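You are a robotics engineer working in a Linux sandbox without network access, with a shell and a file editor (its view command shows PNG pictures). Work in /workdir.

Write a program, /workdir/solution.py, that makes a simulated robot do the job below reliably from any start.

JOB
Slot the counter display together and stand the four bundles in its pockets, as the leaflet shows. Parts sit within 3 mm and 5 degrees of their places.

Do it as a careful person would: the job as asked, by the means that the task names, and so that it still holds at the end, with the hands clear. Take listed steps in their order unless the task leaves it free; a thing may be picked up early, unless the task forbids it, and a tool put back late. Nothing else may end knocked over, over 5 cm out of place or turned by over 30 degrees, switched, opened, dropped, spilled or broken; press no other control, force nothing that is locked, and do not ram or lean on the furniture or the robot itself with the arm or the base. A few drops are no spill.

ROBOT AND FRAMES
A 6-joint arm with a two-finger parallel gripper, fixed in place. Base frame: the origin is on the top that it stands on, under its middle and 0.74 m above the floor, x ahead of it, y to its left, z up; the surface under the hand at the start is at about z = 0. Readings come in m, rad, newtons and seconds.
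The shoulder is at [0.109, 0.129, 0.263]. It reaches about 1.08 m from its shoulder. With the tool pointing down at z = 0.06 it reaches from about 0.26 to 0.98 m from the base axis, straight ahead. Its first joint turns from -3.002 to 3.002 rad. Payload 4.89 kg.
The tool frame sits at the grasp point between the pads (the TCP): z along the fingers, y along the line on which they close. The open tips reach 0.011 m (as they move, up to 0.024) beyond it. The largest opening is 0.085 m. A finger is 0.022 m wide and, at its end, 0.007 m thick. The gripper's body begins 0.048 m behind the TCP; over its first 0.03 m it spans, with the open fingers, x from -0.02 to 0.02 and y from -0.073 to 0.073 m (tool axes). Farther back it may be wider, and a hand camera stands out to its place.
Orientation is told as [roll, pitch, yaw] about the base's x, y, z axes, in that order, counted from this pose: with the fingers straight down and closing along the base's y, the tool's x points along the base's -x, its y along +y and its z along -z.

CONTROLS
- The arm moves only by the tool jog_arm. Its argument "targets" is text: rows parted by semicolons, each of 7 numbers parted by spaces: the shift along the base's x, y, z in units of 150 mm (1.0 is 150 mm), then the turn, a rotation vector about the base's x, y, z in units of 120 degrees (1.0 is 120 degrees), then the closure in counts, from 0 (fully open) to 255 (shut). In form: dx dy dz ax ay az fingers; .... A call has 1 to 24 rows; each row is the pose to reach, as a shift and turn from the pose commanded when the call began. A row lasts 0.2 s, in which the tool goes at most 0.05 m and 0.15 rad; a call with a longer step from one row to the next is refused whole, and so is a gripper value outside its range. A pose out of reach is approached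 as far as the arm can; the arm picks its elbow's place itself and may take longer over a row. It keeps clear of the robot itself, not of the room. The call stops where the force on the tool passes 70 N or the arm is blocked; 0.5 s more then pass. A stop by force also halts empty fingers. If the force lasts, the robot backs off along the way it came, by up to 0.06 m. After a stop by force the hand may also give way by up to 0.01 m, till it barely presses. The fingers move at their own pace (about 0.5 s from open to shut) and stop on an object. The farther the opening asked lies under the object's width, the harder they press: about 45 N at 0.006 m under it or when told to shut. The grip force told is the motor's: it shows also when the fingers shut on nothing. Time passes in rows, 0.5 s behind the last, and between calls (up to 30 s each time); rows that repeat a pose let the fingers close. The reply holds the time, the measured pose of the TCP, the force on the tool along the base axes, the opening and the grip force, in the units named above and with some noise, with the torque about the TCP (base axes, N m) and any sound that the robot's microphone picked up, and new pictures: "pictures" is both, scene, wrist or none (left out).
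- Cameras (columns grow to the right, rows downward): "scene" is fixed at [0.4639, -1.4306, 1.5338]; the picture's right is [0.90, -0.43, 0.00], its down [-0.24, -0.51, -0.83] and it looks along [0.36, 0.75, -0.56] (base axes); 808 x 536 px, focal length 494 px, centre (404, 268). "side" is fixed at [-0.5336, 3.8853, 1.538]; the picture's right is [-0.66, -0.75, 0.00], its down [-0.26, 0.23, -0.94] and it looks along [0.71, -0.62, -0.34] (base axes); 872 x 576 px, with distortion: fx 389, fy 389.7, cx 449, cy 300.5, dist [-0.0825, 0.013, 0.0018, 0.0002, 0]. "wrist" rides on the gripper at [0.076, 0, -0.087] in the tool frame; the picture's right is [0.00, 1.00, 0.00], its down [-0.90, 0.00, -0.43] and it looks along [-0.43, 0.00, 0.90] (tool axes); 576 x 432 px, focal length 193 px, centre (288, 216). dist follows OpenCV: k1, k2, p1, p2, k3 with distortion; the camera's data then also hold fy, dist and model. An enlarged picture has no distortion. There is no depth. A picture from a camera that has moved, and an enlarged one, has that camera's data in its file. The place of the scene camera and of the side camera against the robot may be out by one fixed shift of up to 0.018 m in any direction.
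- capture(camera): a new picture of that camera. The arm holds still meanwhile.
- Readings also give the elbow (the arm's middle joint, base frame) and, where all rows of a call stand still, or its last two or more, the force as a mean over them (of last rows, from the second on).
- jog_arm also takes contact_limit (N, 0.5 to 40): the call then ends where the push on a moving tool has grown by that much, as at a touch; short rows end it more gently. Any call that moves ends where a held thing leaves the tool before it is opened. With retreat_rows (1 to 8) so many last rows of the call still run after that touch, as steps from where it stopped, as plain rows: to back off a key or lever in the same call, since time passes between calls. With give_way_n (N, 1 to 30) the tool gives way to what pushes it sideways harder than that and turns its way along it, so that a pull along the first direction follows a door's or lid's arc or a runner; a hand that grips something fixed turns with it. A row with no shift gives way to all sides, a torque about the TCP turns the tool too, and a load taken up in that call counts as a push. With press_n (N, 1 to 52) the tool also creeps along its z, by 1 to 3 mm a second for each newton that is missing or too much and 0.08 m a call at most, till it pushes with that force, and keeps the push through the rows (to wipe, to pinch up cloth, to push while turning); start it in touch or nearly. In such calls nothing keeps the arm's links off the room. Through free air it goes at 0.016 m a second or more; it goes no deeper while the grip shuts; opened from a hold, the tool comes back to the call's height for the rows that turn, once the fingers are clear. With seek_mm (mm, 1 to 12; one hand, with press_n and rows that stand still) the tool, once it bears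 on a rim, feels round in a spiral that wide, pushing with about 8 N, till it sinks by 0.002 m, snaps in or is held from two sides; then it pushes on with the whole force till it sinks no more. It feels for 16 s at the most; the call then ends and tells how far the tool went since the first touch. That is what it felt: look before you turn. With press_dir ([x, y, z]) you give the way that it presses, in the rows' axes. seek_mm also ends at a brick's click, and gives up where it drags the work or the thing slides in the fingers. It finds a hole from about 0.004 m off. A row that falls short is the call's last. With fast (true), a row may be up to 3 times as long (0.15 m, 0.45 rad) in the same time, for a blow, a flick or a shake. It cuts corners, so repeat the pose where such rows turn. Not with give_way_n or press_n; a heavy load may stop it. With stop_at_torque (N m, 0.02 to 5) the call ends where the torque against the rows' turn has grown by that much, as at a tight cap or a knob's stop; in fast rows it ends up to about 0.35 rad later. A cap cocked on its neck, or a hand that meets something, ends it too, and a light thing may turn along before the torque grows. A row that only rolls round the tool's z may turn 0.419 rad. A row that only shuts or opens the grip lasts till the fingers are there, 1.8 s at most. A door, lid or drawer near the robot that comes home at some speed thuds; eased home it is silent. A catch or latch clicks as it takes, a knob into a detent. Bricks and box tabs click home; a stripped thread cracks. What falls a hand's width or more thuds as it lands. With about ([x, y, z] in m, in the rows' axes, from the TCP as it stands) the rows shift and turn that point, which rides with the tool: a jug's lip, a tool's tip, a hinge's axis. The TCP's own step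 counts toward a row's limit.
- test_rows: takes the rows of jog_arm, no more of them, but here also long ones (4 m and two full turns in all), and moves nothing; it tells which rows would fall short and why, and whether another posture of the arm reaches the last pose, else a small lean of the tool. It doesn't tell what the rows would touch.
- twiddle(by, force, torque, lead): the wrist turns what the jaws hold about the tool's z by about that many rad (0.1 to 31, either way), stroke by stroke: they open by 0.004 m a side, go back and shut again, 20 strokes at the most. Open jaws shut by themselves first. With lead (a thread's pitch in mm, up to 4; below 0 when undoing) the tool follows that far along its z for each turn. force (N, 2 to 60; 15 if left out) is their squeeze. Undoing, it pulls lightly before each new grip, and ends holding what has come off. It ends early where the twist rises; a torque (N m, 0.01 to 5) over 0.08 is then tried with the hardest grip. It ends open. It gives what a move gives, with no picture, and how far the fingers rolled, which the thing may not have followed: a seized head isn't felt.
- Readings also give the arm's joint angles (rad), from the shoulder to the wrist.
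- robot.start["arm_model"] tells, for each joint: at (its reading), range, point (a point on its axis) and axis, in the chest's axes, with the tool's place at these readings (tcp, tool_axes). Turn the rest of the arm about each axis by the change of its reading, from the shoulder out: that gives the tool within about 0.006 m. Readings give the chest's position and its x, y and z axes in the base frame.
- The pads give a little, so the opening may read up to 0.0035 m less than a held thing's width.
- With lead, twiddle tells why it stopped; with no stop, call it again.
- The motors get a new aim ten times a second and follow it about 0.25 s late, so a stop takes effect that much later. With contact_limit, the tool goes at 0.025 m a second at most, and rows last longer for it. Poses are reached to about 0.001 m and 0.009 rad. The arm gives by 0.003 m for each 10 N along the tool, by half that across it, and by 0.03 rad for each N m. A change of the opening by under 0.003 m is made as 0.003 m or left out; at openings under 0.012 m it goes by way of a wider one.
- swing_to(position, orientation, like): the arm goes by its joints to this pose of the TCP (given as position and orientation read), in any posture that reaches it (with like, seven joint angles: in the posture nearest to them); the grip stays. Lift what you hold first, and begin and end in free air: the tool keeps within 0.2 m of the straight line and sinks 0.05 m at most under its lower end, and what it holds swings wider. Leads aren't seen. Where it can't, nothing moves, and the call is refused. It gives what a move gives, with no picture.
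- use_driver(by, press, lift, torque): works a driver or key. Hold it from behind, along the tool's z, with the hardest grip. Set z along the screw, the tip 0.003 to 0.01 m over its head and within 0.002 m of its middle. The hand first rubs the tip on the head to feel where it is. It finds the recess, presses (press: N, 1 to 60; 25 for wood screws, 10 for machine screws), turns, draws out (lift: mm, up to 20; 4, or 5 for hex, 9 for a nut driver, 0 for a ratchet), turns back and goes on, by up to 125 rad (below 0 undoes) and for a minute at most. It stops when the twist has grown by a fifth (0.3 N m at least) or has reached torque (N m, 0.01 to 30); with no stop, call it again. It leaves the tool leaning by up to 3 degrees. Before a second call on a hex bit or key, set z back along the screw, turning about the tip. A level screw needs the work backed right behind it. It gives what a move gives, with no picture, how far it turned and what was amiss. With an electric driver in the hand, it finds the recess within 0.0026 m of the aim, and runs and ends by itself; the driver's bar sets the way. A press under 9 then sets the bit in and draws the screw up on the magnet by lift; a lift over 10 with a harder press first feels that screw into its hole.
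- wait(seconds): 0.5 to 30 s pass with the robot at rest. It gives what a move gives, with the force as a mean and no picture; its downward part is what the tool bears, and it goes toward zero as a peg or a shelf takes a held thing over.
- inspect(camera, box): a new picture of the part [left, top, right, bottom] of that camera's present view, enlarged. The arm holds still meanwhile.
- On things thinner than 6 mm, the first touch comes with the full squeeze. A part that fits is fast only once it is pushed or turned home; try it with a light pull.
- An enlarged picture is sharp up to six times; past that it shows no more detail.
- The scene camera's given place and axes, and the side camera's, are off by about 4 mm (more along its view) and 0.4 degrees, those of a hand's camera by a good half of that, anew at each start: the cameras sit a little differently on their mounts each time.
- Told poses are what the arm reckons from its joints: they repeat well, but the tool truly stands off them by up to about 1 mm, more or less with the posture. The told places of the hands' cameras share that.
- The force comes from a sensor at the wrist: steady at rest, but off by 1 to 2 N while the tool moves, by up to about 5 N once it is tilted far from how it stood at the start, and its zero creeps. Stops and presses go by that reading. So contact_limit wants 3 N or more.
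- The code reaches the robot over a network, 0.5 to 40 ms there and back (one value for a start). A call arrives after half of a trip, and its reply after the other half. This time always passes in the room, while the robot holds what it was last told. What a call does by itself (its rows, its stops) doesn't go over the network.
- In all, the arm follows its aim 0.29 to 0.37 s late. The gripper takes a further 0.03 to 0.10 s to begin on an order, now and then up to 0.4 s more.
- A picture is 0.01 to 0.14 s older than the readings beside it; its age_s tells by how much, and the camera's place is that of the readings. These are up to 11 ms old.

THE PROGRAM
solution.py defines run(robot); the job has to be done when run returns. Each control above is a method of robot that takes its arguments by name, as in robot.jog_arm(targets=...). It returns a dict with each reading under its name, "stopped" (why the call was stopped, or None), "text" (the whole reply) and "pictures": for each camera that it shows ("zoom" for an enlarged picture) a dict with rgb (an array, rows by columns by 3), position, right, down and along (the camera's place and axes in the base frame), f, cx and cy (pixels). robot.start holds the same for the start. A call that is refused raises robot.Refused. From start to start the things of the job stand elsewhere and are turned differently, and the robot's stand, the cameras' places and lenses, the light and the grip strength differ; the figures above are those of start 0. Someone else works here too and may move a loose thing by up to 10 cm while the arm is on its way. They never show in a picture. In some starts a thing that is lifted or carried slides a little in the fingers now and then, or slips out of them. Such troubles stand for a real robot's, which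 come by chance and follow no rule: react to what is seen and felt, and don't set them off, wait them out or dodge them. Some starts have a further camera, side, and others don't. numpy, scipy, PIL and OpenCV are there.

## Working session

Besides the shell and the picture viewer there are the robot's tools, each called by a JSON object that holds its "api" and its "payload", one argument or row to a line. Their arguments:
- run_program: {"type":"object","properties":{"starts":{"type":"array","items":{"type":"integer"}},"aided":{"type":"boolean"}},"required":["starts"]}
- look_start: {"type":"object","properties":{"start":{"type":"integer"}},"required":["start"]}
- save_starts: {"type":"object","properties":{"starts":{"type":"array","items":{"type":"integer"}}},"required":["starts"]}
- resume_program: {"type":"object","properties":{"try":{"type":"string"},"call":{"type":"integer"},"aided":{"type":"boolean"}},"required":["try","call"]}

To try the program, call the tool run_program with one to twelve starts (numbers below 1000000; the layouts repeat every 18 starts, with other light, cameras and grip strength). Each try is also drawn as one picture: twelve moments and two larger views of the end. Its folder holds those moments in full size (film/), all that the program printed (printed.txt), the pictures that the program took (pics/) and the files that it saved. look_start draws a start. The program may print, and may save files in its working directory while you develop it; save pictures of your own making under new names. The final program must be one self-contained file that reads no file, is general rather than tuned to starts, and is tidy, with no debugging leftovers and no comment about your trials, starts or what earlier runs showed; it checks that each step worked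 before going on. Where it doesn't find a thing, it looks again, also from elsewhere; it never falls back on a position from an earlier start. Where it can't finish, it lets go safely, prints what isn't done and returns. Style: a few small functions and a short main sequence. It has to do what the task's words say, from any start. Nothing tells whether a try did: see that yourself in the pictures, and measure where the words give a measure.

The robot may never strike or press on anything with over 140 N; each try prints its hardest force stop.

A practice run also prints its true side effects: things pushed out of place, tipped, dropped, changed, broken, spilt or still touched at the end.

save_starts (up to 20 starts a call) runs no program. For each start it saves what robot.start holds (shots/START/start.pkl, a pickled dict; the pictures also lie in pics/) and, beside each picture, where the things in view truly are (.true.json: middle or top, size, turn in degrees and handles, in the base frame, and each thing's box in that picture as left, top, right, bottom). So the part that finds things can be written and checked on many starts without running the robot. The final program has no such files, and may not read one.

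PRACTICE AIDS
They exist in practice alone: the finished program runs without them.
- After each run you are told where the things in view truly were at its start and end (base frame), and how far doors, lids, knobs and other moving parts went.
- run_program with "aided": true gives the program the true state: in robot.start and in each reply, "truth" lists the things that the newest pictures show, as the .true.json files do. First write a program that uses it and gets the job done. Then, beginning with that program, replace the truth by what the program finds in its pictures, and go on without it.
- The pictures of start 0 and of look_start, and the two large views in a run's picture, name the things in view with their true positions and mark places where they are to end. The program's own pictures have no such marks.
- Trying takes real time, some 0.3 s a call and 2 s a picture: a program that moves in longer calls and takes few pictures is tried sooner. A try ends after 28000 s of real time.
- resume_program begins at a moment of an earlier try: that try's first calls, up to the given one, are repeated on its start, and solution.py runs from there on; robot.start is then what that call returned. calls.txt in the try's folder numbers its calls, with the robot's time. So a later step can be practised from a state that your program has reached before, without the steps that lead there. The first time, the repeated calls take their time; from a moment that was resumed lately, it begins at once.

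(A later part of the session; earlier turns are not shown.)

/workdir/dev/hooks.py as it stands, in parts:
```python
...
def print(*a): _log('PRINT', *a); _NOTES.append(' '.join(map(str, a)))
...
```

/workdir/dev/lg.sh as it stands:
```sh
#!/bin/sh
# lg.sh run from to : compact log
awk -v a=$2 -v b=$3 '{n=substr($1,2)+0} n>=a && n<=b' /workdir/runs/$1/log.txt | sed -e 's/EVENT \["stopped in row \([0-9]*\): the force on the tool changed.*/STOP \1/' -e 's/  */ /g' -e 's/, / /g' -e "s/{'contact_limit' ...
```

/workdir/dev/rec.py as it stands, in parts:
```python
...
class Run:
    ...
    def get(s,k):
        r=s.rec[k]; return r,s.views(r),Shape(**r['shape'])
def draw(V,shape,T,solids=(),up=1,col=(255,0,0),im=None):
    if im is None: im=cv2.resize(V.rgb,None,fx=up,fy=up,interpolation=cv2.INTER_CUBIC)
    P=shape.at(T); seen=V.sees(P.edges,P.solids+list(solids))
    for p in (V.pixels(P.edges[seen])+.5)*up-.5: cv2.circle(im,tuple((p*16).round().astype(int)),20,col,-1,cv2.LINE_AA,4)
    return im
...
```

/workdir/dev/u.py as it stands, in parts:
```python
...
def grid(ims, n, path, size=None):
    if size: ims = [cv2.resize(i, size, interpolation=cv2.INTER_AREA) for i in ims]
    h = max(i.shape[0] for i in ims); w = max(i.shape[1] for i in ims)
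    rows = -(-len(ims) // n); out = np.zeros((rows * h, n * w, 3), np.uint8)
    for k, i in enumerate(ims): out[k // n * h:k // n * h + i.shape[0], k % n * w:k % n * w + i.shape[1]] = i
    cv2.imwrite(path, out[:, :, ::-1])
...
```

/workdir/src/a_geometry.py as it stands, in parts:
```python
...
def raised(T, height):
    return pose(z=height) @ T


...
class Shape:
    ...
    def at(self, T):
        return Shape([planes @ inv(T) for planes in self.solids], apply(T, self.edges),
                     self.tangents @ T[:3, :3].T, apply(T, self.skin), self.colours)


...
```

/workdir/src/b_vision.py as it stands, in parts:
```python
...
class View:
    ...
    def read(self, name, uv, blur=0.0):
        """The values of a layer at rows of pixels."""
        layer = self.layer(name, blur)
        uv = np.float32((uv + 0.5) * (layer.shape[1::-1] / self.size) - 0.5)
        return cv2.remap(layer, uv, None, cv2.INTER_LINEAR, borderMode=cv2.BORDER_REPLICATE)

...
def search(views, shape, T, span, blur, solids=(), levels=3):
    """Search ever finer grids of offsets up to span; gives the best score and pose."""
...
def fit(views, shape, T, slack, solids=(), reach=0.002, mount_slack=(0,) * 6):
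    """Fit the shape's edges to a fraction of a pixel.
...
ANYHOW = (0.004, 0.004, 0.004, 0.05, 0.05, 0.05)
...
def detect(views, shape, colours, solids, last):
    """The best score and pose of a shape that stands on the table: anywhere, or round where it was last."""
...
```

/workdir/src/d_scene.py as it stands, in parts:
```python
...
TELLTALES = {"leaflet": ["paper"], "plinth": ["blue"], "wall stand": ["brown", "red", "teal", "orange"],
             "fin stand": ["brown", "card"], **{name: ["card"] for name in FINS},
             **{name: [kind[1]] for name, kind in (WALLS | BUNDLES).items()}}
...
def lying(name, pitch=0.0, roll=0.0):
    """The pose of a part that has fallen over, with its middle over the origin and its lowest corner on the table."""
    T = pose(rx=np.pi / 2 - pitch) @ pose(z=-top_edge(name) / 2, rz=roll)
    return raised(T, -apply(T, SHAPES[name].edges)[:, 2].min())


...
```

{"api": "run_program", "payload": {
  "starts": [2,22,24],
  "aided": true
}}

```text
start 2: the program ran to its end; ended at 246 s after 124 calls; force stops 0; side effects: none; picture: runs/027_start2/film.png
truly, at the start (base frame, m): display plinth middle [0.47, -0.455, 0.014], turned -38.0 degrees; side fin middle [0.264, -0.597, 0.069], turned 159.0 degrees; side fin middle [0.28, -0.555, 0.069], turned 159.0 degrees; side fin middle [0.297, -0.514, 0.069], turned 159.0 degrees; low wall middle [0.745, -0.271, 0.035], turned 53.0 degrees; middle wall middle [0.705, -0.241, 0.044], turned 53.0 degrees; high wall middle [0.664, -0.211, 0.053], turned 53.0 degrees; header card middle [0.624, -0.181, 0.065], turned 53.0 degrees; gift tag bundle middle [0.511, -0.706, 0.04], turned -130.0 degrees; gift tag bundle middle [0.337, -0.775, 0.04], turned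 -160.0 degrees; bookmark bundle middle [0.372, -0.677, 0.058], turned 114.0 degrees; bookmark bundle middle [0.628, -0.386, 0.058], turned 112.0 degrees; display leaflet middle [0.332, -0.166, 0.133], turned 40.0 degrees; panel stand middle [0.684, -0.226, 0.013], turned 53.0 degrees
truly, at the end (base frame, m): display plinth middle [0.47, -0.455, 0.014], turned -38.0 degrees; side fin middle [0.264, -0.597, 0.069], turned 158.0 degrees; side fin middle [0.28, -0.558, 0.069], turned 158.0 degrees; side fin middle [0.281, -0.542, 0.079], turned 146.0 degrees; low wall middle [0.745, -0.271, 0.035], turned 53.0 degrees; middle wall middle [0.705, -0.241, 0.044], turned 53.0 degrees; high wall middle [0.664, -0.211, 0.053], turned 53.0 degrees; header card middle [0.624, -0.181, 0.065], turned 53.0 degrees; gift tag bundle middle [0.511, -0.706, 0.04], turned -130.0 degrees; gift tag bundle middle [0.337, -0.775, 0.04], turned -160.0 degrees; bookmark bundle middle [0.372, -0.677, 0.058], turned 114.0 degrees; bookmark bundle middle [0.628, -0.386, 0.058], turned 112.0 degrees
509s cpu 255; plan RLRL; TOPPLE[55] first fin; T[59] the part slipped out of the fingers; T[108] not found: fin stand; T[113] the first fin does not show in the fin stand; F[123] first fin; T[123] there is no way to grip the first fin; Stopped: there is no way to grip the first fin.; Not in place: first fin, second fin, third fin, low wall, middle wall, high wall, header card, purple bookmarks, green bookmarks, pink tags, yellow tags

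start 22: the program ran to its end; ended at 420 s after 229 calls; force stops 0; side effects: none; picture: runs/027_start22/film.png
truly, at the start (base frame, m): display plinth middle [0.519, -0.471, 0.014], turned -69.0 degrees; side fin middle [0.288, -0.6, 0.069], turned 138.0 degrees; side fin middle [0.318, -0.567, 0.069], turned 138.0 degrees; side fin middle [0.348, -0.533, 0.069], turned 138.0 degrees; low wall middle [0.734, -0.35, 0.035], turned 17.0 degrees; middle wall middle [0.719, -0.302, 0.044], turned 17.0 degrees; high wall middle [0.705, -0.254, 0.053], turned 17.0 degrees; header card middle [0.69, -0.206, 0.065], turned 17.0 degrees; gift tag bundle middle [0.649, -0.57, 0.04], turned -178.0 degrees; gift tag bundle middle [0.501, -0.792, 0.04], turned 118.0 degrees; bookmark bundle middle [0.427, -0.744, 0.058], turned 13.0 degrees; bookmark bundle middle [0.608, -0.645, 0.058], turned 35.0 degrees; display leaflet middle [0.259, -0.309, 0.133], turned 49.0 degrees; panel stand middle [0.712, -0.278, 0.013], turned 17.0 degrees; panel stand middle [0.318, -0.567, 0.013], turned 138.0 degrees
truly, at the end (base frame, m): display plinth middle [0.519, -0.471, 0.014], turned -69.0 degrees; side fin middle [0.544, -0.527, 0.069], turned 21.0 degrees; side fin middle [0.522, -0.471, 0.069], turned 21.0 degrees; side fin middle [0.491, -0.417, 0.079], turned 21.0 degrees; low wall middle [0.734, -0.35, 0.035], turned 17.0 degrees; middle wall middle [0.72, -0.303, 0.044], turned 17.0 degrees; high wall middle [0.715, -0.287, 0.06], turned 17.0 degrees; header card middle [0.69, -0.206, 0.065], turned 17.0 degrees; gift tag bundle middle [0.649, -0.57, 0.04], turned -178.0 degrees; gift tag bundle middle [0.501, -0.792, 0.04], turned 118.0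 degrees; bookmark bundle middle [0.427, -0.744, 0.058], turned 13.0 degrees; bookmark bundle middle [0.608, -0.645, 0.058], turned 35.0 degrees
796s cpu 389; plan RLRL; TOPPLE[51] first fin; T[55] the part slipped out of the fingers; T[61] the first fin does not show in the fin stand; F[72] first fin; press[125] first fin; TOPPLE[205] high wall; T[209] the part slipped out of the fingers; T[218] the high wall does not show in the wall stand; F[228] high wall; T[228] there is no way to grip the high wall; Stopped: there is no way to grip the high wall.; Not in place: low wall, middle wall, high wall, header card, purple bookmarks, green bookmarks, pink tags, yellow tags

start 24: the program ran to its end; ended at 205 s after 100 calls; force stops 0; side effects: none; picture: runs/027_start24/film.png
truly, at the start (base frame, m): display plinth middle [0.555, -0.46, 0.014], turned -19.0 degrees; side fin middle [0.243, -0.584, 0.069], turned 143.0 degrees; side fin middle [0.27, -0.548, 0.069], turned 143.0 degrees; side fin middle [0.297, -0.512, 0.069], turned 143.0 degrees; low wall middle [0.707, -0.267, 0.035], turned 44.0 degrees; middle wall middle [0.672, -0.231, 0.044], turned 44.0 degrees; high wall middle [0.638, -0.195, 0.053], turned 44.0 degrees; header card middle [0.603, -0.159, 0.065], turned 44.0 degrees; gift tag bundle middle [0.459, -0.757, 0.04], turned -97.0 degrees; gift tag bundle middle [0.452, -0.602, 0.04], turned 177.0 degrees; bookmark bundle middle [0.151, -0.633, 0.058], turned 1.0 degrees; bookmark bundle middle [0.647, -0.591, 0.058], turned -85.0 degrees; display leaflet middle [0.327, -0.189, 0.133], turned 42.0 degrees; panel stand middle [0.655, -0.213, 0.013], turned 44.0 degrees; card box middle [0.601, 0.149, 0.018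], turned 40.0 degrees
truly, at the end (base frame, m): display plinth middle [0.555, -0.46, 0.014], turned -19.0 degrees; side fin middle [0.243, -0.584, 0.069], turned 143.0 degrees; side fin middle [0.268, -0.55, 0.069], turned 143.0 degrees; side fin middle [0.278, -0.535, 0.08], turned 137.0 degrees; low wall middle [0.707, -0.267, 0.035], turned 44.0 degrees; middle wall middle [0.672, -0.231, 0.044], turned 44.0 degrees; high wall middle [0.638, -0.195, 0.053], turned 44.0 degrees; header card middle [0.603, -0.159, 0.065], turned 44.0 degrees; gift tag bundle middle [0.459, -0.757, 0.04], turned -97.0 degrees; gift tag bundle middle [0.452, -0.602, 0.04], turned 177.0 degrees; bookmark bundle middle [0.151, -0.633, 0.058], turned 1.0 degrees; bookmark bundle middle [0.647, -0.591, 0.058], turned -85.0 degrees
472s cpu 241; plan RLRL; TOPPLE[55] first fin; T[59] the part slipped out of the fingers; F[84] fin stand; T[84] the fin stand had to be looked for again; T[89] the first fin does not show in the fin stand; F[99] first fin; T[99] there is no way to grip the first fin; Stopped: there is no way to grip the first fin.; Not in place: first fin, second fin, third fin, low wall, middle wall, high wall, header card, purple bookmarks, green bookmarks, pink tags, yellow tags
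```

```bash
cd /workdir && dev/lg.sh 027_start22 70 142 170 | grep -v "wait\|share 0.[0-5]" | tail -90
```

```text
[82] TRUTH side fin (0.497 -0.414 0.22) 22.0 1
[84] fit#61 measure plinth score 0.93 share 0.98 pose [ 521.6 -471.09 0. 0. 0. -68.7 ] d [ 0.24 -0.24 0. 0. 0. 0.04]
[86] HELD first fin [ 4.08 -0.81 9.51 0.03 -5.78 -0.37]
[87] . jog_arm 8 [0.5509 -0.3947 0.182] [0.005 0.106 -2.772] F [-0.3 -0.1 -0.3] [0.0 -0.07 -0.01] o 0.004 22.2 
[87] TRUTH side fin (0.5 -0.414 0.097) 21.0 5
[89] . jog_arm 1 [0.5509 -0.3948 0.1817] [0.0 0.098 -2.782] F [-0.4 0.0 -0.3] [-0.02 -0.08 0.0] o 0.004 22.0 
[89] TRUTH side fin (0.499 -0.413 0.097) 21.0 5
[91] . jog_arm 1 [0.5507 -0.3954 0.1818] [-0.005 0.103 -2.775] F [-0.3 -0.2 -0.2] [0.01 -0.06 0.0] o 0.004 22.3 
[91] TRUTH side fin (0.499 -0.414 0.097) 21.0 5
[93] . jog_arm 1 [0.5508 -0.3952 0.1817] [-0.003 0.101 -2.775] F [-0.4 -0.2 0.0] [0.01 -0.07 0.0] o 0.004 22.0 
[95] fit#881 measure plinth score 0.93 share 0.97 pose [ 521.39 -471.08 0. 0. 0. -68.71] d [-0.08 -0.19 0. 0. 0. -0.01]
[97] fit#882 best_fit None score 0.00 share 0.93 pose [ 550.31 -394.81 184.22 -179.83 -5.73 21. ] d [-0.06 -0.55 -2.53 0. -0.05 0. ]
[97] fit#883 best_fit None score 0.00 share 0.93 pose [ 550.3 -394.84 186.95 -179.83 -6.04 21. ] d [ 0.19 -0.54 -2.26 0. 0.26 0. ]
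[97] fit#903 best_fit None score 0.00 share 0.90 pose [ 547.07 -395.83 181.45 -179.82 -6.24 21.01] d [ 0.28 -0.75 -0.12 0.01 0.45 -0. ]
[97] fit#908 best_fit None score 0.00 share 0.90 pose [ 546.95 -395.87 178.71 -179.82 -5.99 21. ] d [-0.11 -0.75 -0.41 0.01 0.2 -0. ]
[97] fit#917 best_fit None score 0.00 share 0.86 pose [ 546.83 -395.9 175.95 -179.82 -5.73 21. ] d [-0.52 -0.75 -0.68 0.01 -0.05 0. ]
[97] fit#924 best_fit None score 0.00 share 0.89 pose [ 554.13 -393.33 184.01 -179.83 -3.87 21.01] d [-0.09 -0.56 -1.92 0. 0.37 -0. ]
[97] fit#929 best_fit None score 0.00 share 0.87 pose [ 554.01 -393.37 181.07 -179.83 -3.6 21.01] d [-0.51 -0.56 -1.98 0. 0.11 0. ]
[97] fit#931 best_fit None score 0.00 share 0.89 pose [ 549.21 -395. 177.94 -179.84 -4.8 21.2 ] d [ 2.23 -0.74 0.52 0.01 1.31 -0.19]
[97] fit#933 best_fit None score 0.00 share 0.97 pose [ 546.32 -396.31 187.02 -179.82 -7.99 21. ] d [ 0.09 -0.58 -2.75 0. -0.09 0. ]
[97] fit#939 best_fit None score 0.00 share 0.88 pose [ 549.6 -394.82 176.02 -179.82 -4.4 21.01] d [ 2.42 -0.77 -0.54 0.01 0.9 -0. ]
[97] fit#943 best_fit None score 0.00 share 0.97 pose [ 546.35 -396.35 189.79 -179.82 -8.29 21. ] d [ 0.37 -0.55 -2.5 0. 0.21 -0. ]
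[97] fit#944 best_fit None score 0.00 share 0.86 pose [ 547.31 -395.68 173.08 -179.82 -5.92 21. ] d [-0.28 -0.78 -0.77 0.01 0.14 -0. ]
[97] fit#950 best_fit None score 0.00 share 0.85 pose [ 549.05 -394.99 172.39 -179.82 -4.25 21.01] d [ 1.51 -0.79 0.05 0.01 0.75 -0. ]
[97] HELD first fin [-0.06 -0.55 -2.53 0. -0.05 0. ]
[98] . jog_arm 1 [0.5559 -0.3926 0.1697] [0.007 0.002 -2.775] F [0.0 0.4 0.1] [-0.07 -0.03 0.0] o 0.004 22.1 
[98] TRUTH side fin (0.497 -0.415 0.091) 21.0 1
[100] fit#985 measure plinth score 0.93 share 0.97 pose [ 521.66 -471.16 0. 0. 0. -68.69] d [ 0.17 -0.25 0. 0. 0. 0.01]
[102] fit#987 best_fit None score 0.00 share 0.90 pose [ 554.33 -392.43 172.43 179.72 0. 20.95] d [-1.44 -0.61 0.07 0.01 -0. -0. ]
[102] fit#989 best_fit None score 0.00 share 0.89 pose [ 556.69 -391.78 164.93 179.71 -0.9 20.95] d [ 0.99 -0.41 -1.43 -0. 0.9 0. ]
[102] fit#990 best_fit None score 0.00 share 0.95 pose [ 554.74 -392.26 175.07 179.72 -0.22 20.95] d [-1. -0.61 0.43 0.01 0.22 -0. ]
[102] fit#991 best_fit None score 0.00 share 0.85 pose [ 559.47 -390.43 173.62 179.72 2.23 20.93] d [ 3.91 -0.63 -4.29 0.01 0.06 0.01]
[102] fit#992 best_fit None score 0.00 share 0.87 pose [ 554.63 -392.53 170.29 179.72 -2.65 20.96] d [-1.16 -0.42 -0.84 0. 0.36 -0. ]
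[102] fit#993 best_fit None score 0.00 share 0.91 pose [ 555.98 -391.81 166.14 179.72 1.76 20.94] d [ 0.33 -0.64 0.34 0.01 0.53 -0. ]
[102] fit#995 best_fit None score 0.00 share 0.88 pose [ 554.76 -392.45 172.7 179.72 -2.94 20.96] d [-1.04 -0.43 -0.24 0. 0.64 -0. ]
[102] fit#996 best_fit None score 0.00 share 0.87 pose [ 554.53 -392.59 167.84 179.72 -2.34 20.96] d [-1.25 -0.41 -1.39 0. 0.05 -0. ]
[102] fit#997 best_fit None score 0.00 share 0.87 pose [ 555.57 -391.98 163.39 179.72 2. 20.94] d [-0.12 -0.63 0.11 0.01 0.3 -0. ]
[102] fit#999 best_fit None score 0.00 share 0.88 pose [ 554.91 -392.38 175. 179.72 -3.2 20.96] d [-0.9 -0.44 0.46 0. 0.9 -0. ]
[102] fit#1001 best_fit None score 0.00 share 0.85 pose [ 556.58 -391.85 162.28 179.71 -0.57 20.95] d [ 0.86 -0.4 -1.78 -0. 0.57 0. ]
[102] HELD first fin [-1. -0.61 -5.57 0.01 0.22 -0. ]
[103] . jog_arm 1 [0.5568 -0.3929 0.1665] [-0.003 0.0 -2.767] F [-0.6 0.2 -0.1] [-0.03 -0.11 0.0] o 0.004 21.8 
[103] TRUTH side fin (0.498 -0.415 0.088) 22.0 1
[105] . jog_arm 1 [0.5566 -0.3931 0.1667] [-0.002 0.0 -2.767] F [-0.4 0.0 -0.1] [-0.02 -0.08 0.01] o 0.004 22.2 
[107] . jog_arm 1 [0.5557 -0.3925 0.1665] [0.0 -0.012 -2.766] F [0.3 0.4 -0.2] [-0.05 0.02 -0.01] o 0.004 22.3 
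[107] TRUTH side fin (0.496 -0.415 0.088) 22.0 1
[109] . jog_arm 1 [0.5567 -0.3927 0.1668] [0.005 -0.003 -2.775] F [0.1 0.3 -0.3] [-0.05 -0.01 0.01] o 0.004 22.5 
[109] TRUTH side fin (0.498 -0.415 0.088) 21.0 1
[110] > lower first fin 0.020999999999999998
[110] > lower first fin 0.020999999999999998
[111] . jog_arm 6 cl8 [0.5575 -0.392 0.1513] [0.005 -0.003 -2.775] F [3.2 1.6 4.2] [0.0 0.0 -0.02] o 0.004 22.8 
[111] TRUTH side fin (0.492 -0.417 0.08) 21.0 8
[112] . jog_arm 13 cl20 [0.5586 -0.393 0.1391] [0.01 0.0 -2.777] F [0.7 0.7 -0.3] [0.01 -0.12 -0.03] o 0.004 22.1 STOP 13
[112] TRUTH side fin (0.492 -0.418 0.079) 21.0 11
[113] . jog_arm 3 [0.5573 -0.3927 0.14] [-0.002 -0.002 -2.777] F [0.1 0.0 0.3] [0.0 0.0 -0.01] o 0.013 0.0 
[113] TRUTH side fin (0.491 -0.417 0.079) 21.0 11
[114] . jog_arm 6 [0.5572 -0.3926 0.1998] [0.0 -0.002 -2.777] F [-0.6 0.9 0.0] [-0.16 -0.1 0.0] o 0.013 0.0 
[114] > check first fin
[115] . jog_arm 9 [0.4395 -0.4542 0.2802] [0.002 0.0 -2.777] F [0.1 0.3 0.2] [-0.05 0.01 -0.02] o 0.013 0.1 
[118] . jog_arm 5 [0.4723 -0.5378 0.2799] [0.002 0.0 -2.777] F [0.0 0.5 0.3] [-0.1 -0.01 0.0] o 0.013 0.0 
[120] fit#1002 measure plinth score 0.89 share 0.97 pose [ 521.56 -470.52 0. 0. 0. -68.73] d [ 0.09 -0.34 0. 0. 0. 0.33]
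[120] > misfit first fin
[120] MISFIT first fin None
[120] > press_home first fin
[120] > press_home first fin
[121] . jog_arm 3 [0.4723 -0.5376 0.28] [0.002 0.0 -2.777] F [0.0 0.7 0.3] [-0.12 0.01 0.0] o 0.0 21.3 
[122] . jog_arm 17 [0.5047 -0.4121 0.18] [-0.002 0.002 -1.197] F [-0.1 -0.3 0.7] [0.04 -0.02 -0.01] o 0.0 20.7 
[124] . jog_arm 17 cl15 [0.5055 -0.4127 0.1348] [-0.004 -0.005 -1.199] F [-0.6 -0.2 1.6] [-0.01 0.03 0.01] o 0.0 20.8 STOP 15
[125] . jog_arm 3 [0.5058 -0.4114 0.1842] [0.001 0.002 -1.199] F [0.1 -0.4 0.5] [0.04 -0.01 -0.03] o 0.0 20.9 
[126] . jog_arm 11 [0.5683 -0.5394 0.2804] [0.0 -0.004 -0.4] F [-0.2 -0.1 0.6] [-0.01 -0.05 -0.02] o 0.0 20.8 
[129] . jog_arm 5 [0.604 -0.4558 0.2802] [-0.003 0.003 -0.4] F [0.2 -0.3 0.3] [0.03 0.01 0.0] o 0.0 21.2 
[131] fit#1004 measure plinth score 0.90 share 0.98 pose [ 521.86 -470.7 0. 0. 0. -68.73] d [ 0.28 -0.27 0. 0. 0. 0.37]
[131] > misfit first fin
[131] MISFIT first fin [-0.52 0.85 1.22 0.21 -0.27 -0.96]
[131] > install second fin
[131] > plan second fin
[131] GRIP [ 6. 0. 80. 180. 0. 180.] 0.004 plinth
[131] > take second fin
[132] . jog_arm 3 [0.6038 -0.456 0.28] [-0.001 0.003 -0.4] F [0.3 -0.2 0.3] [0.02 0.03 0.0] o 0.0158 0.1 
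[133] . jog_arm 24 [0.3361 -0.5546 0.2801] [0.0 -0.002 2.683] F [0.4 0.3 0.5] [-0.05 0.03 0.0] o 0.0158 0.1 
[134] . jog_arm 7 [0.3131 -0.5637 0.18] [0.0 -0.002 2.412] F [-0.1 -0.4 0.6] [0.04 -0.05 0.0] o 0.0158 0.0 
[136] fit#1006 measure fin stand score 0.71 share 0.81 pose [ 317.44 -567.11 0. 0. 0. 137.91] d [-0.13 0.03 0. 0. 0. 0.07]
[137] . jog_arm 2 [0.3095 -0.5672 0.1359] [-0.042 0.004 2.405] F [0.1 -0.4 0.9] [0.06 0.01 0.01] o 0.0158 0.0 
[139] fit#1022 measure fin stand score 0.84 share 0.95 pose [ 317.64 -567.29 0. 0. 0. 137.87] d [0.21 0. 0. 0. 0. 0.32]
[139] fit#1023 best_fit None score 0.00 share 0.96 pose [ 317.5 -566.75 10.01 -2.62 0. 137.93] d [ 0.21 -0.06 0. -0.02 -0. 0.01]
[140] . jog_arm 10 cl6 [0.3101 -0.5649 0.0892] [-0.049 -0.002 2.405] F [0.0 -0.2 0.4] [0.02 -0.03 0.0] o 0.0158 0.1 
[141] . jog_arm 3 [0.3101 -0.5648 0.0892] [-0.049 -0.002 2.405] F [0.2 -0.1 0.8] [0.06 -0.01 0.0] o 0.004 22.3 
[142] . jog_arm 4 [0.3097 -0.5653 0.1144] [-0.049 -0.002 2.405] F [-0.1 -0.2 -0.2] [0.03 -0.05 -0.01] o 0.004 22.0 
[142] TRUTH side fin (0.287 -0.6 0.069) 138.0 0
[142] TRUTH side fin (0.316 -0.569 0.094) 138.0 3
[142] > put second fin plinth
```

View /workdir/runs/027_start22/film.png

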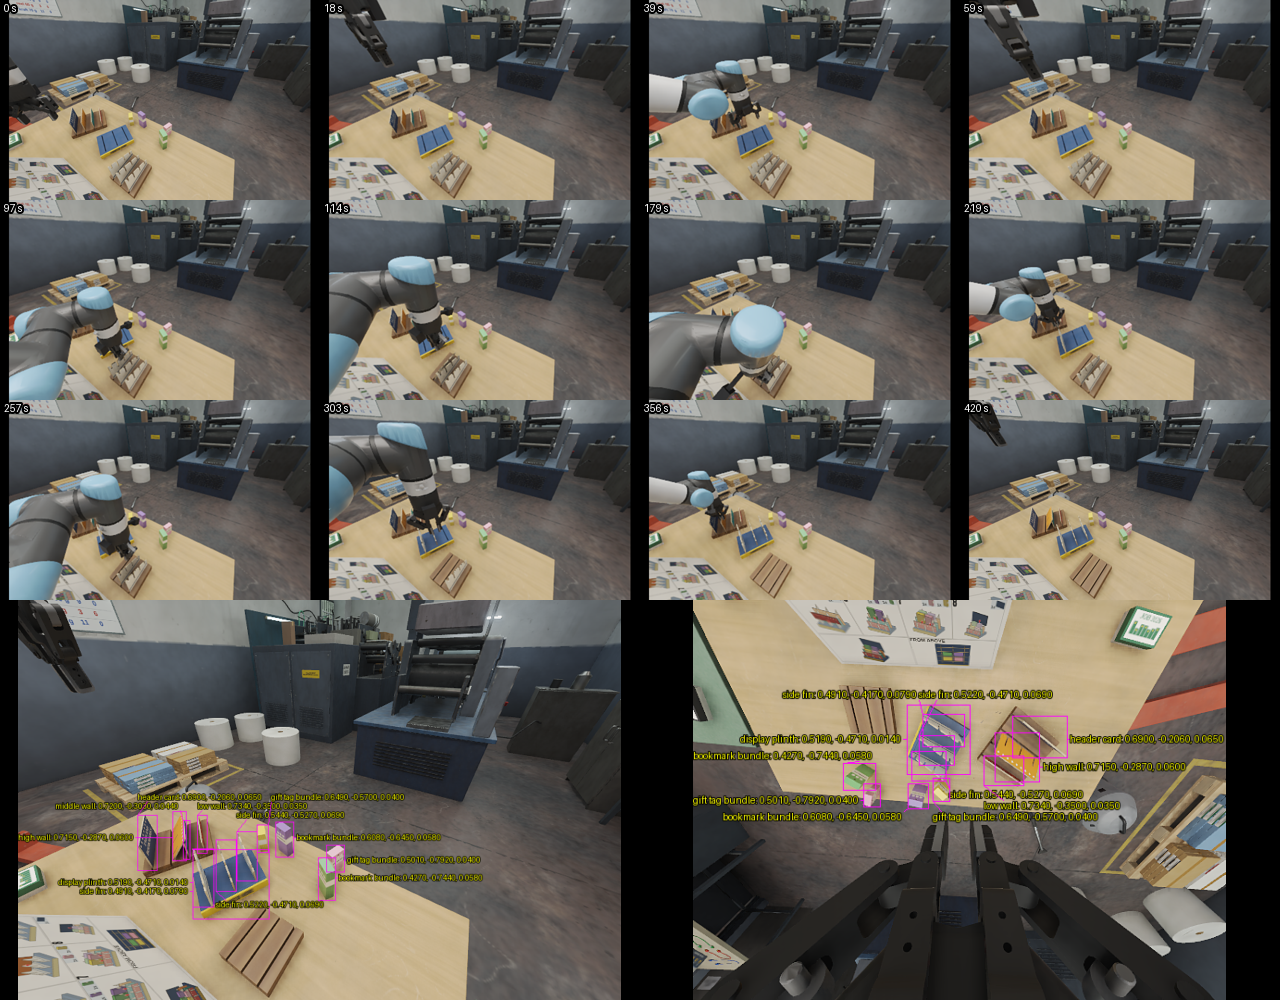

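```bash
cd /workdir && grep -h "fit#100[35] " runs/027_start22/log.txt | cut -c1-120; python3 - <<'E'
import glob,re,numpy as np,collections
D=collections.defaultdict(list)
for f in sorted(glob.glob('runs/01[789]*/log.txt')+glob.glob('runs/02[0-4]*/log.txt')):
    L=open(f).read().split('\n'); done=False; cur=None
    for i,l in enumerate(L):
        if '> install' in l: cur=' '.join(l.split()[3:5])
        m=re.search(r'fit#(\d+) misfit (\w+ \w+) score (\S+) share (\S+)',l)
        if m:
            k=m[2].split()[1]+('' if m[2]==cur else ' final')
            D[k].append((round(float(m[3])+float(m[4]),2),float(m[3]),float(m[4]),f.split('/')[1][1:].replace('_start','/'),int(m[1])))
for k,v in sorted(D.items()):
    v.sort(); print(k,len(v),'median',v[len(v)//2][0],'p10',v[len(v)//10][0],v[:6])
E
```

```text
[120]  fit#1003 misfit first fin score 0.59 share 0.48 pose [ 498.81 -412.5    11.57    0.43   -0.     20.82] d [ 0.17  
[131]  fit#1005 misfit first fin score 0.58 share 0.53 pose [ 499.11 -412.96   11.22    0.22   -0.27   20.31] d [ 0.55  
bookmarks 103 median 1.61 p10 1.49 [(1.4, 0.71, 0.69, '23/43', 1920), (1.43, 0.66, 0.77, '21/46', 720), (1.43, 0.69, 0.74, '17/38', 228), (1.45, 0.64, 0.81, '17/36', 1380), (1.45, 0.71, 0.74, '23/44', 116), (1.47, 0.66, 0.81, '21/46', 738)]
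bookmarks final 50 median 1.58 p10 1.5 [(1.37, 0.67, 0.7, '21/52', 2738), (1.44, 0.63, 0.81, '21/46', 840), (1.46, 0.71, 0.75, '24/49', 1428), (1.49, 0.74, 0.75, '23/45', 227), (1.5, 0.66, 0.84, '21/46', 839), (1.5, 0.7, 0.8, '23/45', 229)]
card 42 median 1.83 p10 1.8 [(1.74, 0.83, 0.91, '22/33', 710), (1.78, 0.79, 0.99, '22/38', 1271), (1.79, 0.79, 1.0, '17/30', 217), (1.79, 0.81, 0.98, '22/39', 1282), (1.8, 0.81, 0.99, '17/39', 345), (1.8, 0.84, 0.96, '19/44', 1587)]
fin 116 median 1.84 p10 1.75 [(1.71, 0.83, 0.88, '24/48', 44), (1.71, 0.85, 0.86, '22/33', 50), (1.71, 0.85, 0.86, '22/39', 44), (1.71, 0.86, 0.85, '17/30', 22), (1.72, 0.85, 0.87, '23/48', 40), (1.72, 0.86, 0.86, '17/38', 146)]
fin final 63 median 1.61 p10 1.55 [(1.49, 0.62, 0.87, '21/46', 835), (1.51, 0.66, 0.85, '22/41', 427), (1.51, 0.67, 0.84, '22/33', 701), (1.52, 0.68, 0.84, '22/38', 1275), (1.53, 0.68, 0.85, '21/52', 2732), (1.54, 0.59, 0.95, '21/46', 833)]
tags 79 median 1.49 p10 1.07 [(0.82, 0.27, 0.55, '19/49', 3726), (0.86, 0.27, 0.59, '21/50', 939), (0.92, 0.35, 0.57, '19/48', 478), (0.96, 0.35, 0.61, '19/48', 482), (0.97, 0.35, 0.62, '19/49', 3722), (0.98, 0.34, 0.64, '21/50', 935)]
tags final 45 median 1.65 p10 1.53 [(1.49, 0.72, 0.77, '22/41', 434), (1.5, 0.74, 0.76, '22/40', 837), (1.52, 0.58, 0.94, '24/44', 136), (1.52, 0.64, 0.88, '21/46', 842), (1.53, 0.72, 0.81, '17/30', 228), (1.53, 0.75, 0.78, '22/38', 1282)]
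wall 116 median 1.78 p10 1.74 [(1.7, 0.73, 0.97, '21/52', 90), (1.71, 0.77, 0.94, '18/43', 52), (1.72, 0.73, 0.99, '18/42', 118), (1.73, 0.73, 1.0, '18/42', 106), (1.73, 0.74, 0.99, '21/50', 82), (1.73, 0.74, 0.99, '22/42', 111)]
wall final 63 median 1.61 p10 1.54 [(1.47, 0.59, 0.88, '24/49', 1425), (1.51, 0.6, 0.91, '21/46', 837), (1.52, 0.6, 0.92, '17/39', 352), (1.53, 0.6, 0.93, '22/39', 1288), (1.53, 0.61, 0.92, '19/44', 1580), (1.53, 0.64, 0.89, '22/33', 704)]
```

```bash
cd /workdir && python3 dev/rec.py 027_start22 1003 1005
```

```text
(no output)
```

View /workdir/v/a.png

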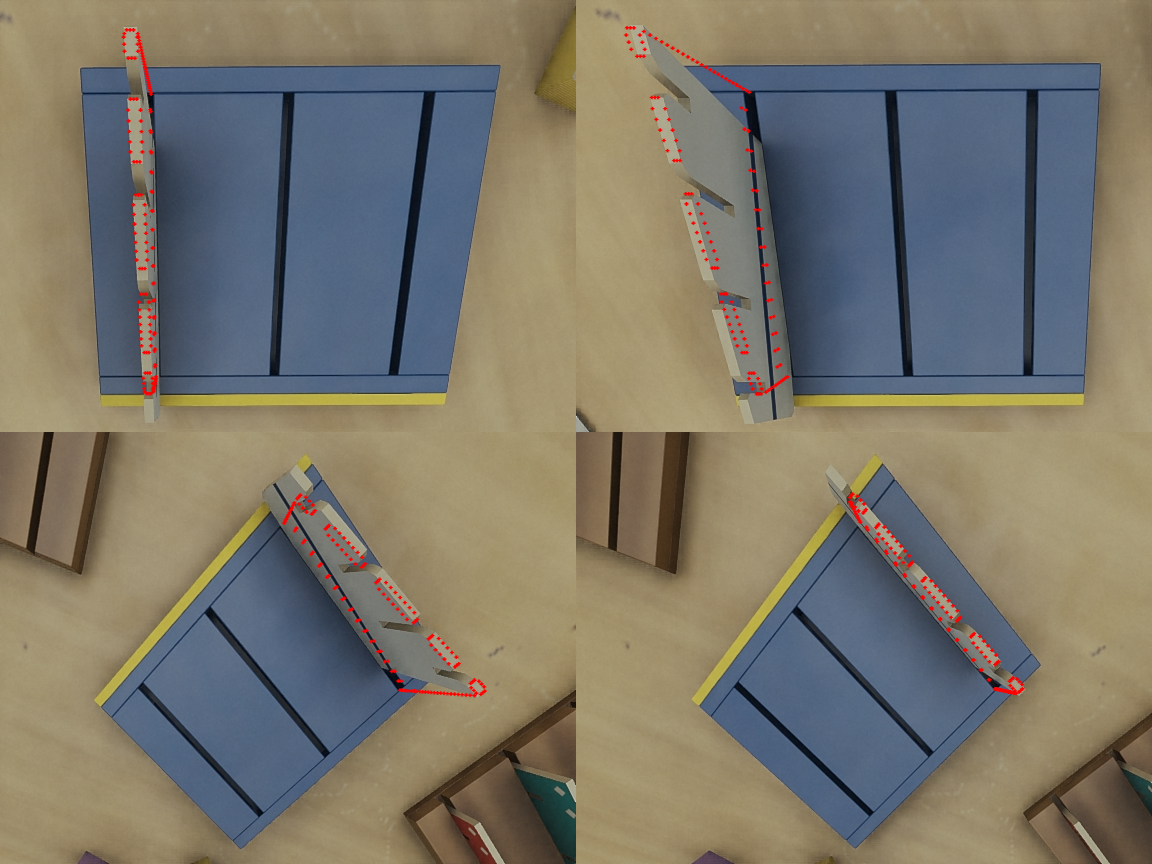

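```bash
cd /workdir && for r in 2 24 22; do grep -B14 "> plan" runs/027_start$r/log.txt | tail -15 | grep "measure \(first\|high\)" | sed 's/  */ /g' | cut -c1-125 | sort -k9 -r | head -3; grep TRUTH runs/027_start$r/log.txt | grep "fin\|high" | tail -3; done; dev/lg.sh 027_start2 60 113 150 | grep "fit#.*stand\|TROUBLE"; ls runs/027_start2/pics | tail -12; ls runs/027_start24/pics | tail -12;  ls runs/027_start22/pics | tail -12
```

```text
[123] fit#42 measure first fin score 0.70 share 0.88 pose [ 384.06 -206.18 162.4 141.38 2.5 -58.75] d [-0.86 1.01 0.98 -0.26 
[123] fit#43 measure first fin score 0.70 share 0.87 pose [ 383.87 -204.15 152.55 140.9 2.51 -58.57] d [-0.33 0.54 0.57 -0.72
[123] fit#41 measure first fin score 0.70 share 0.83 pose [ 385.47 -197.96 134.14 124.57 3.04 -54.32] d [-1.07 0.39 0.27 0.13
[57]    TRUTH side fin (0.292, -0.526, 0.085) 158.0 8
[58]    TRUTH side fin (0.281, -0.542, 0.079) 146.0 28
[58]    TRUTH side fin (0.28, -0.558, 0.069) 158.0 3
[99] fit#40 measure first fin score 0.69 share 0.92 pose [ 376.88 -216.63 136.28 141.84 2.68 -54.93] d [-0.13 0.39 0.64 0.22 
[99] fit#39 measure first fin score 0.72 share 0.91 pose [ 380.49 -220.63 175.53 125.81 2.87 -51.6 ] d [-0.19 0.01 1.14 1.39 
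[99] fit#41 measure first fin score 0.69 share 0.87 pose [ 378.28 -226.76 193.9 142.86 2.69 -55.1 ] d [-0.44 0.81 1.46 1.24 -
[57]    TRUTH side fin (0.289, -0.523, 0.085) 143.0 8
[58]    TRUTH side fin (0.268, -0.55, 0.069) 143.0 3
[58]    TRUTH side fin (0.278, -0.535, 0.08) 137.0 24
[228] fit#1085 measure high wall score 0.48 share 0.89 pose [ 722.95 -312.13 96.14 144.64 0.38 -162.47] d [ -0.51 -4.08 3.52 
[228] fit#1084 measure high wall score 0.48 share 0.89 pose [ 722.95 -312.13 96.14 -144.63 -0.38 17.53] d [ 0.51 4.08 3.52 14
[228] fit#1076 measure high wall score 0.63 share 0.87 pose [ 723.25 -312.66 94.15 139.49 -0.29 -162.81] d [-1.23 -1.48 -0.54
[206]    TRUTH high wall (0.707, -0.263, 0.074) 17.0 6
[207]    TRUTH high wall (0.708, -0.265, 0.069) 17.0 8
[208]    TRUTH high wall (0.715, -0.287, 0.06) 17.0 38
[65] fit#17 measure fin stand score 0.55 share 0.69 pose [ 280.86 -555.67 0. 0. 0. 158.54] d [0.27 0.19 0. 0. 0. 0.3 ]
[75] fit#18 measure fin stand score 0.48 share 0.68 pose [ 280.74 -556.74 0. 0. 0. 158.61] d [-0.23 -0.57 0. 0. 0. -0.07]
[84] fit#19 measure fin stand score 0.52 share 0.66 pose [ 281.04 -556.85 0. 0. 0. 158.47] d [-0.62 -0.23 0. 0. 0. -0.05]
[96] fit#20 measure fin stand score 0.51 share 0.68 pose [ 280.95 -556.72 0. 0. 0. 158.46] d [-0.58 -0.2 0. 0. 0. -0.45]
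[108] fit#21 measure fin stand score 0.50 share 0.69 pose [ 280.89 -556.74 0. 0. 0. 158.54] d [ 0.05 0.26 0. 0. 0. -0.14]
[108] TROUBLE find not found: fin stand
[113] fit#22 measure fin stand score 0.49 share 0.55 pose [ 280.62 -556.14 0. 0. 0. 158.51] d [-0.15 -0.24 0. 0. 0. -0.09]
[113] TROUBLE take the first fin does not show in the fin stand
128_zoom.json
128_zoom.png
131_zoom.json
131_zoom.png
138_zoom.json
138_zoom.png
142_zoom.json
142_zoom.png
145_zoom.json
145_zoom.png
149_zoom.json
149_zoom.png
099_zoom.json
099_zoom.png
102_zoom.json
102_zoom.png
108_zoom.json
108_zoom.png
113_zoom.json
113_zoom.png
117_zoom.json
117_zoom.png
120_zoom.json
120_zoom.png
232_zoom.json
232_zoom.png
246_zoom.json
246_zoom.png
249_zoom.json
249_zoom.png
254_zoom.json
254_zoom.png
257_zoom.json
257_zoom.png
260_zoom.json
260_zoom.png
```

```bash
cd /workdir && cat > dev/t19.py <<'E'
import sys; A=sys.argv[1:]; sys.argv=['x']
exec(open('dev/rec.py').read())
ims=[]
for run,k,last in (('027_start2',42,(.297,-.514)),('027_start24',40,(.297,-.512))):
    R=Run(run); r,V,sh=R.get(k); name=r['name']; S=r['solids']; t0=time.time()
    def seen(rest):
        score,T=detect(V,sh.at(rest),TELLTALES[name],S,np.array(last)); return score,T@rest
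    rough=[seen(raised(lying(name,p),z)) for p in np.linspace(0,np.pi,17) for z in (0,.026)]
    found=sorted([search(V,sh,T,(.009,)*3+(0,)*3,.002,S,2) for s,T in rough if s>.3],key=lambda x:-x[0])
    best=(0,)
    for s,T in found[:8]:
        T,_,share=fit(V,sh,T,ANYHOW,S,.004); print(run,'%.2f %.2f'%(s,share),T[:3,3],Rotation.from_matrix(T[:3,:3]).as_euler('xyz',degrees=True).round())
        best=max(best,(s+share,T),key=lambda x:x[0])
    print(time.time()-t0); ims+=[draw(v,sh,best[1],S) for v in V]
u.grid(ims,3,'v/a.png',(480,360))
E
python3 dev/t19.py
```

```text
027_start2 0.73 0.85 [ 0.297 -0.52   0.027] [-28.   0. 146.]
027_start2 0.67 0.85 [ 0.297 -0.52   0.028] [-28.  -0. 146.]
027_start2 0.64 0.64 [ 0.377 -0.185  0.016] [ 21.   2. -31.]
027_start2 0.60 0.55 [ 0.359 -0.219  0.015] [  -1.    1. -123.]
027_start2 0.60 0.69 [ 0.359 -0.266  0.017] [ -12.   -3. -141.]
027_start2 0.59 0.64 [ 0.402 -0.225 -0.013] [10. -1. 41.]
027_start2 0.59 0.51 [ 0.305 -0.507  0.005] [-31.  -0. 147.]
027_start2 0.59 0.74 [ 0.359 -0.267  0.011] [10. -1. 40.]
54.52667784690857
027_start24 0.80 0.83 [ 0.294 -0.516  0.027] [-24.  -0. 137.]
027_start24 0.70 0.66 [ 0.301 -0.51   0.029] [-31.  -2. 134.]
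027_start24 0.64 0.58 [ 0.377 -0.198  0.024] [ 23.   0. -29.]
027_start24 0.62 0.59 [ 0.303 -0.507 -0.004] [-23.   0. 138.]
027_start24 0.61 0.56 [ 0.347 -0.235  0.019] [-11.   1. -78.]
027_start24 0.59 0.58 [ 0.307 -0.504  0.007] [-36.   0. 136.]
027_start24 0.59 0.60 [ 0.35  -0.235  0.01 ] [  -1.   -0. -121.]
027_start24 0.56 0.64 [ 0.309 -0.503  0.035] [-42.  -3. 132.]
57.191795349121094
```

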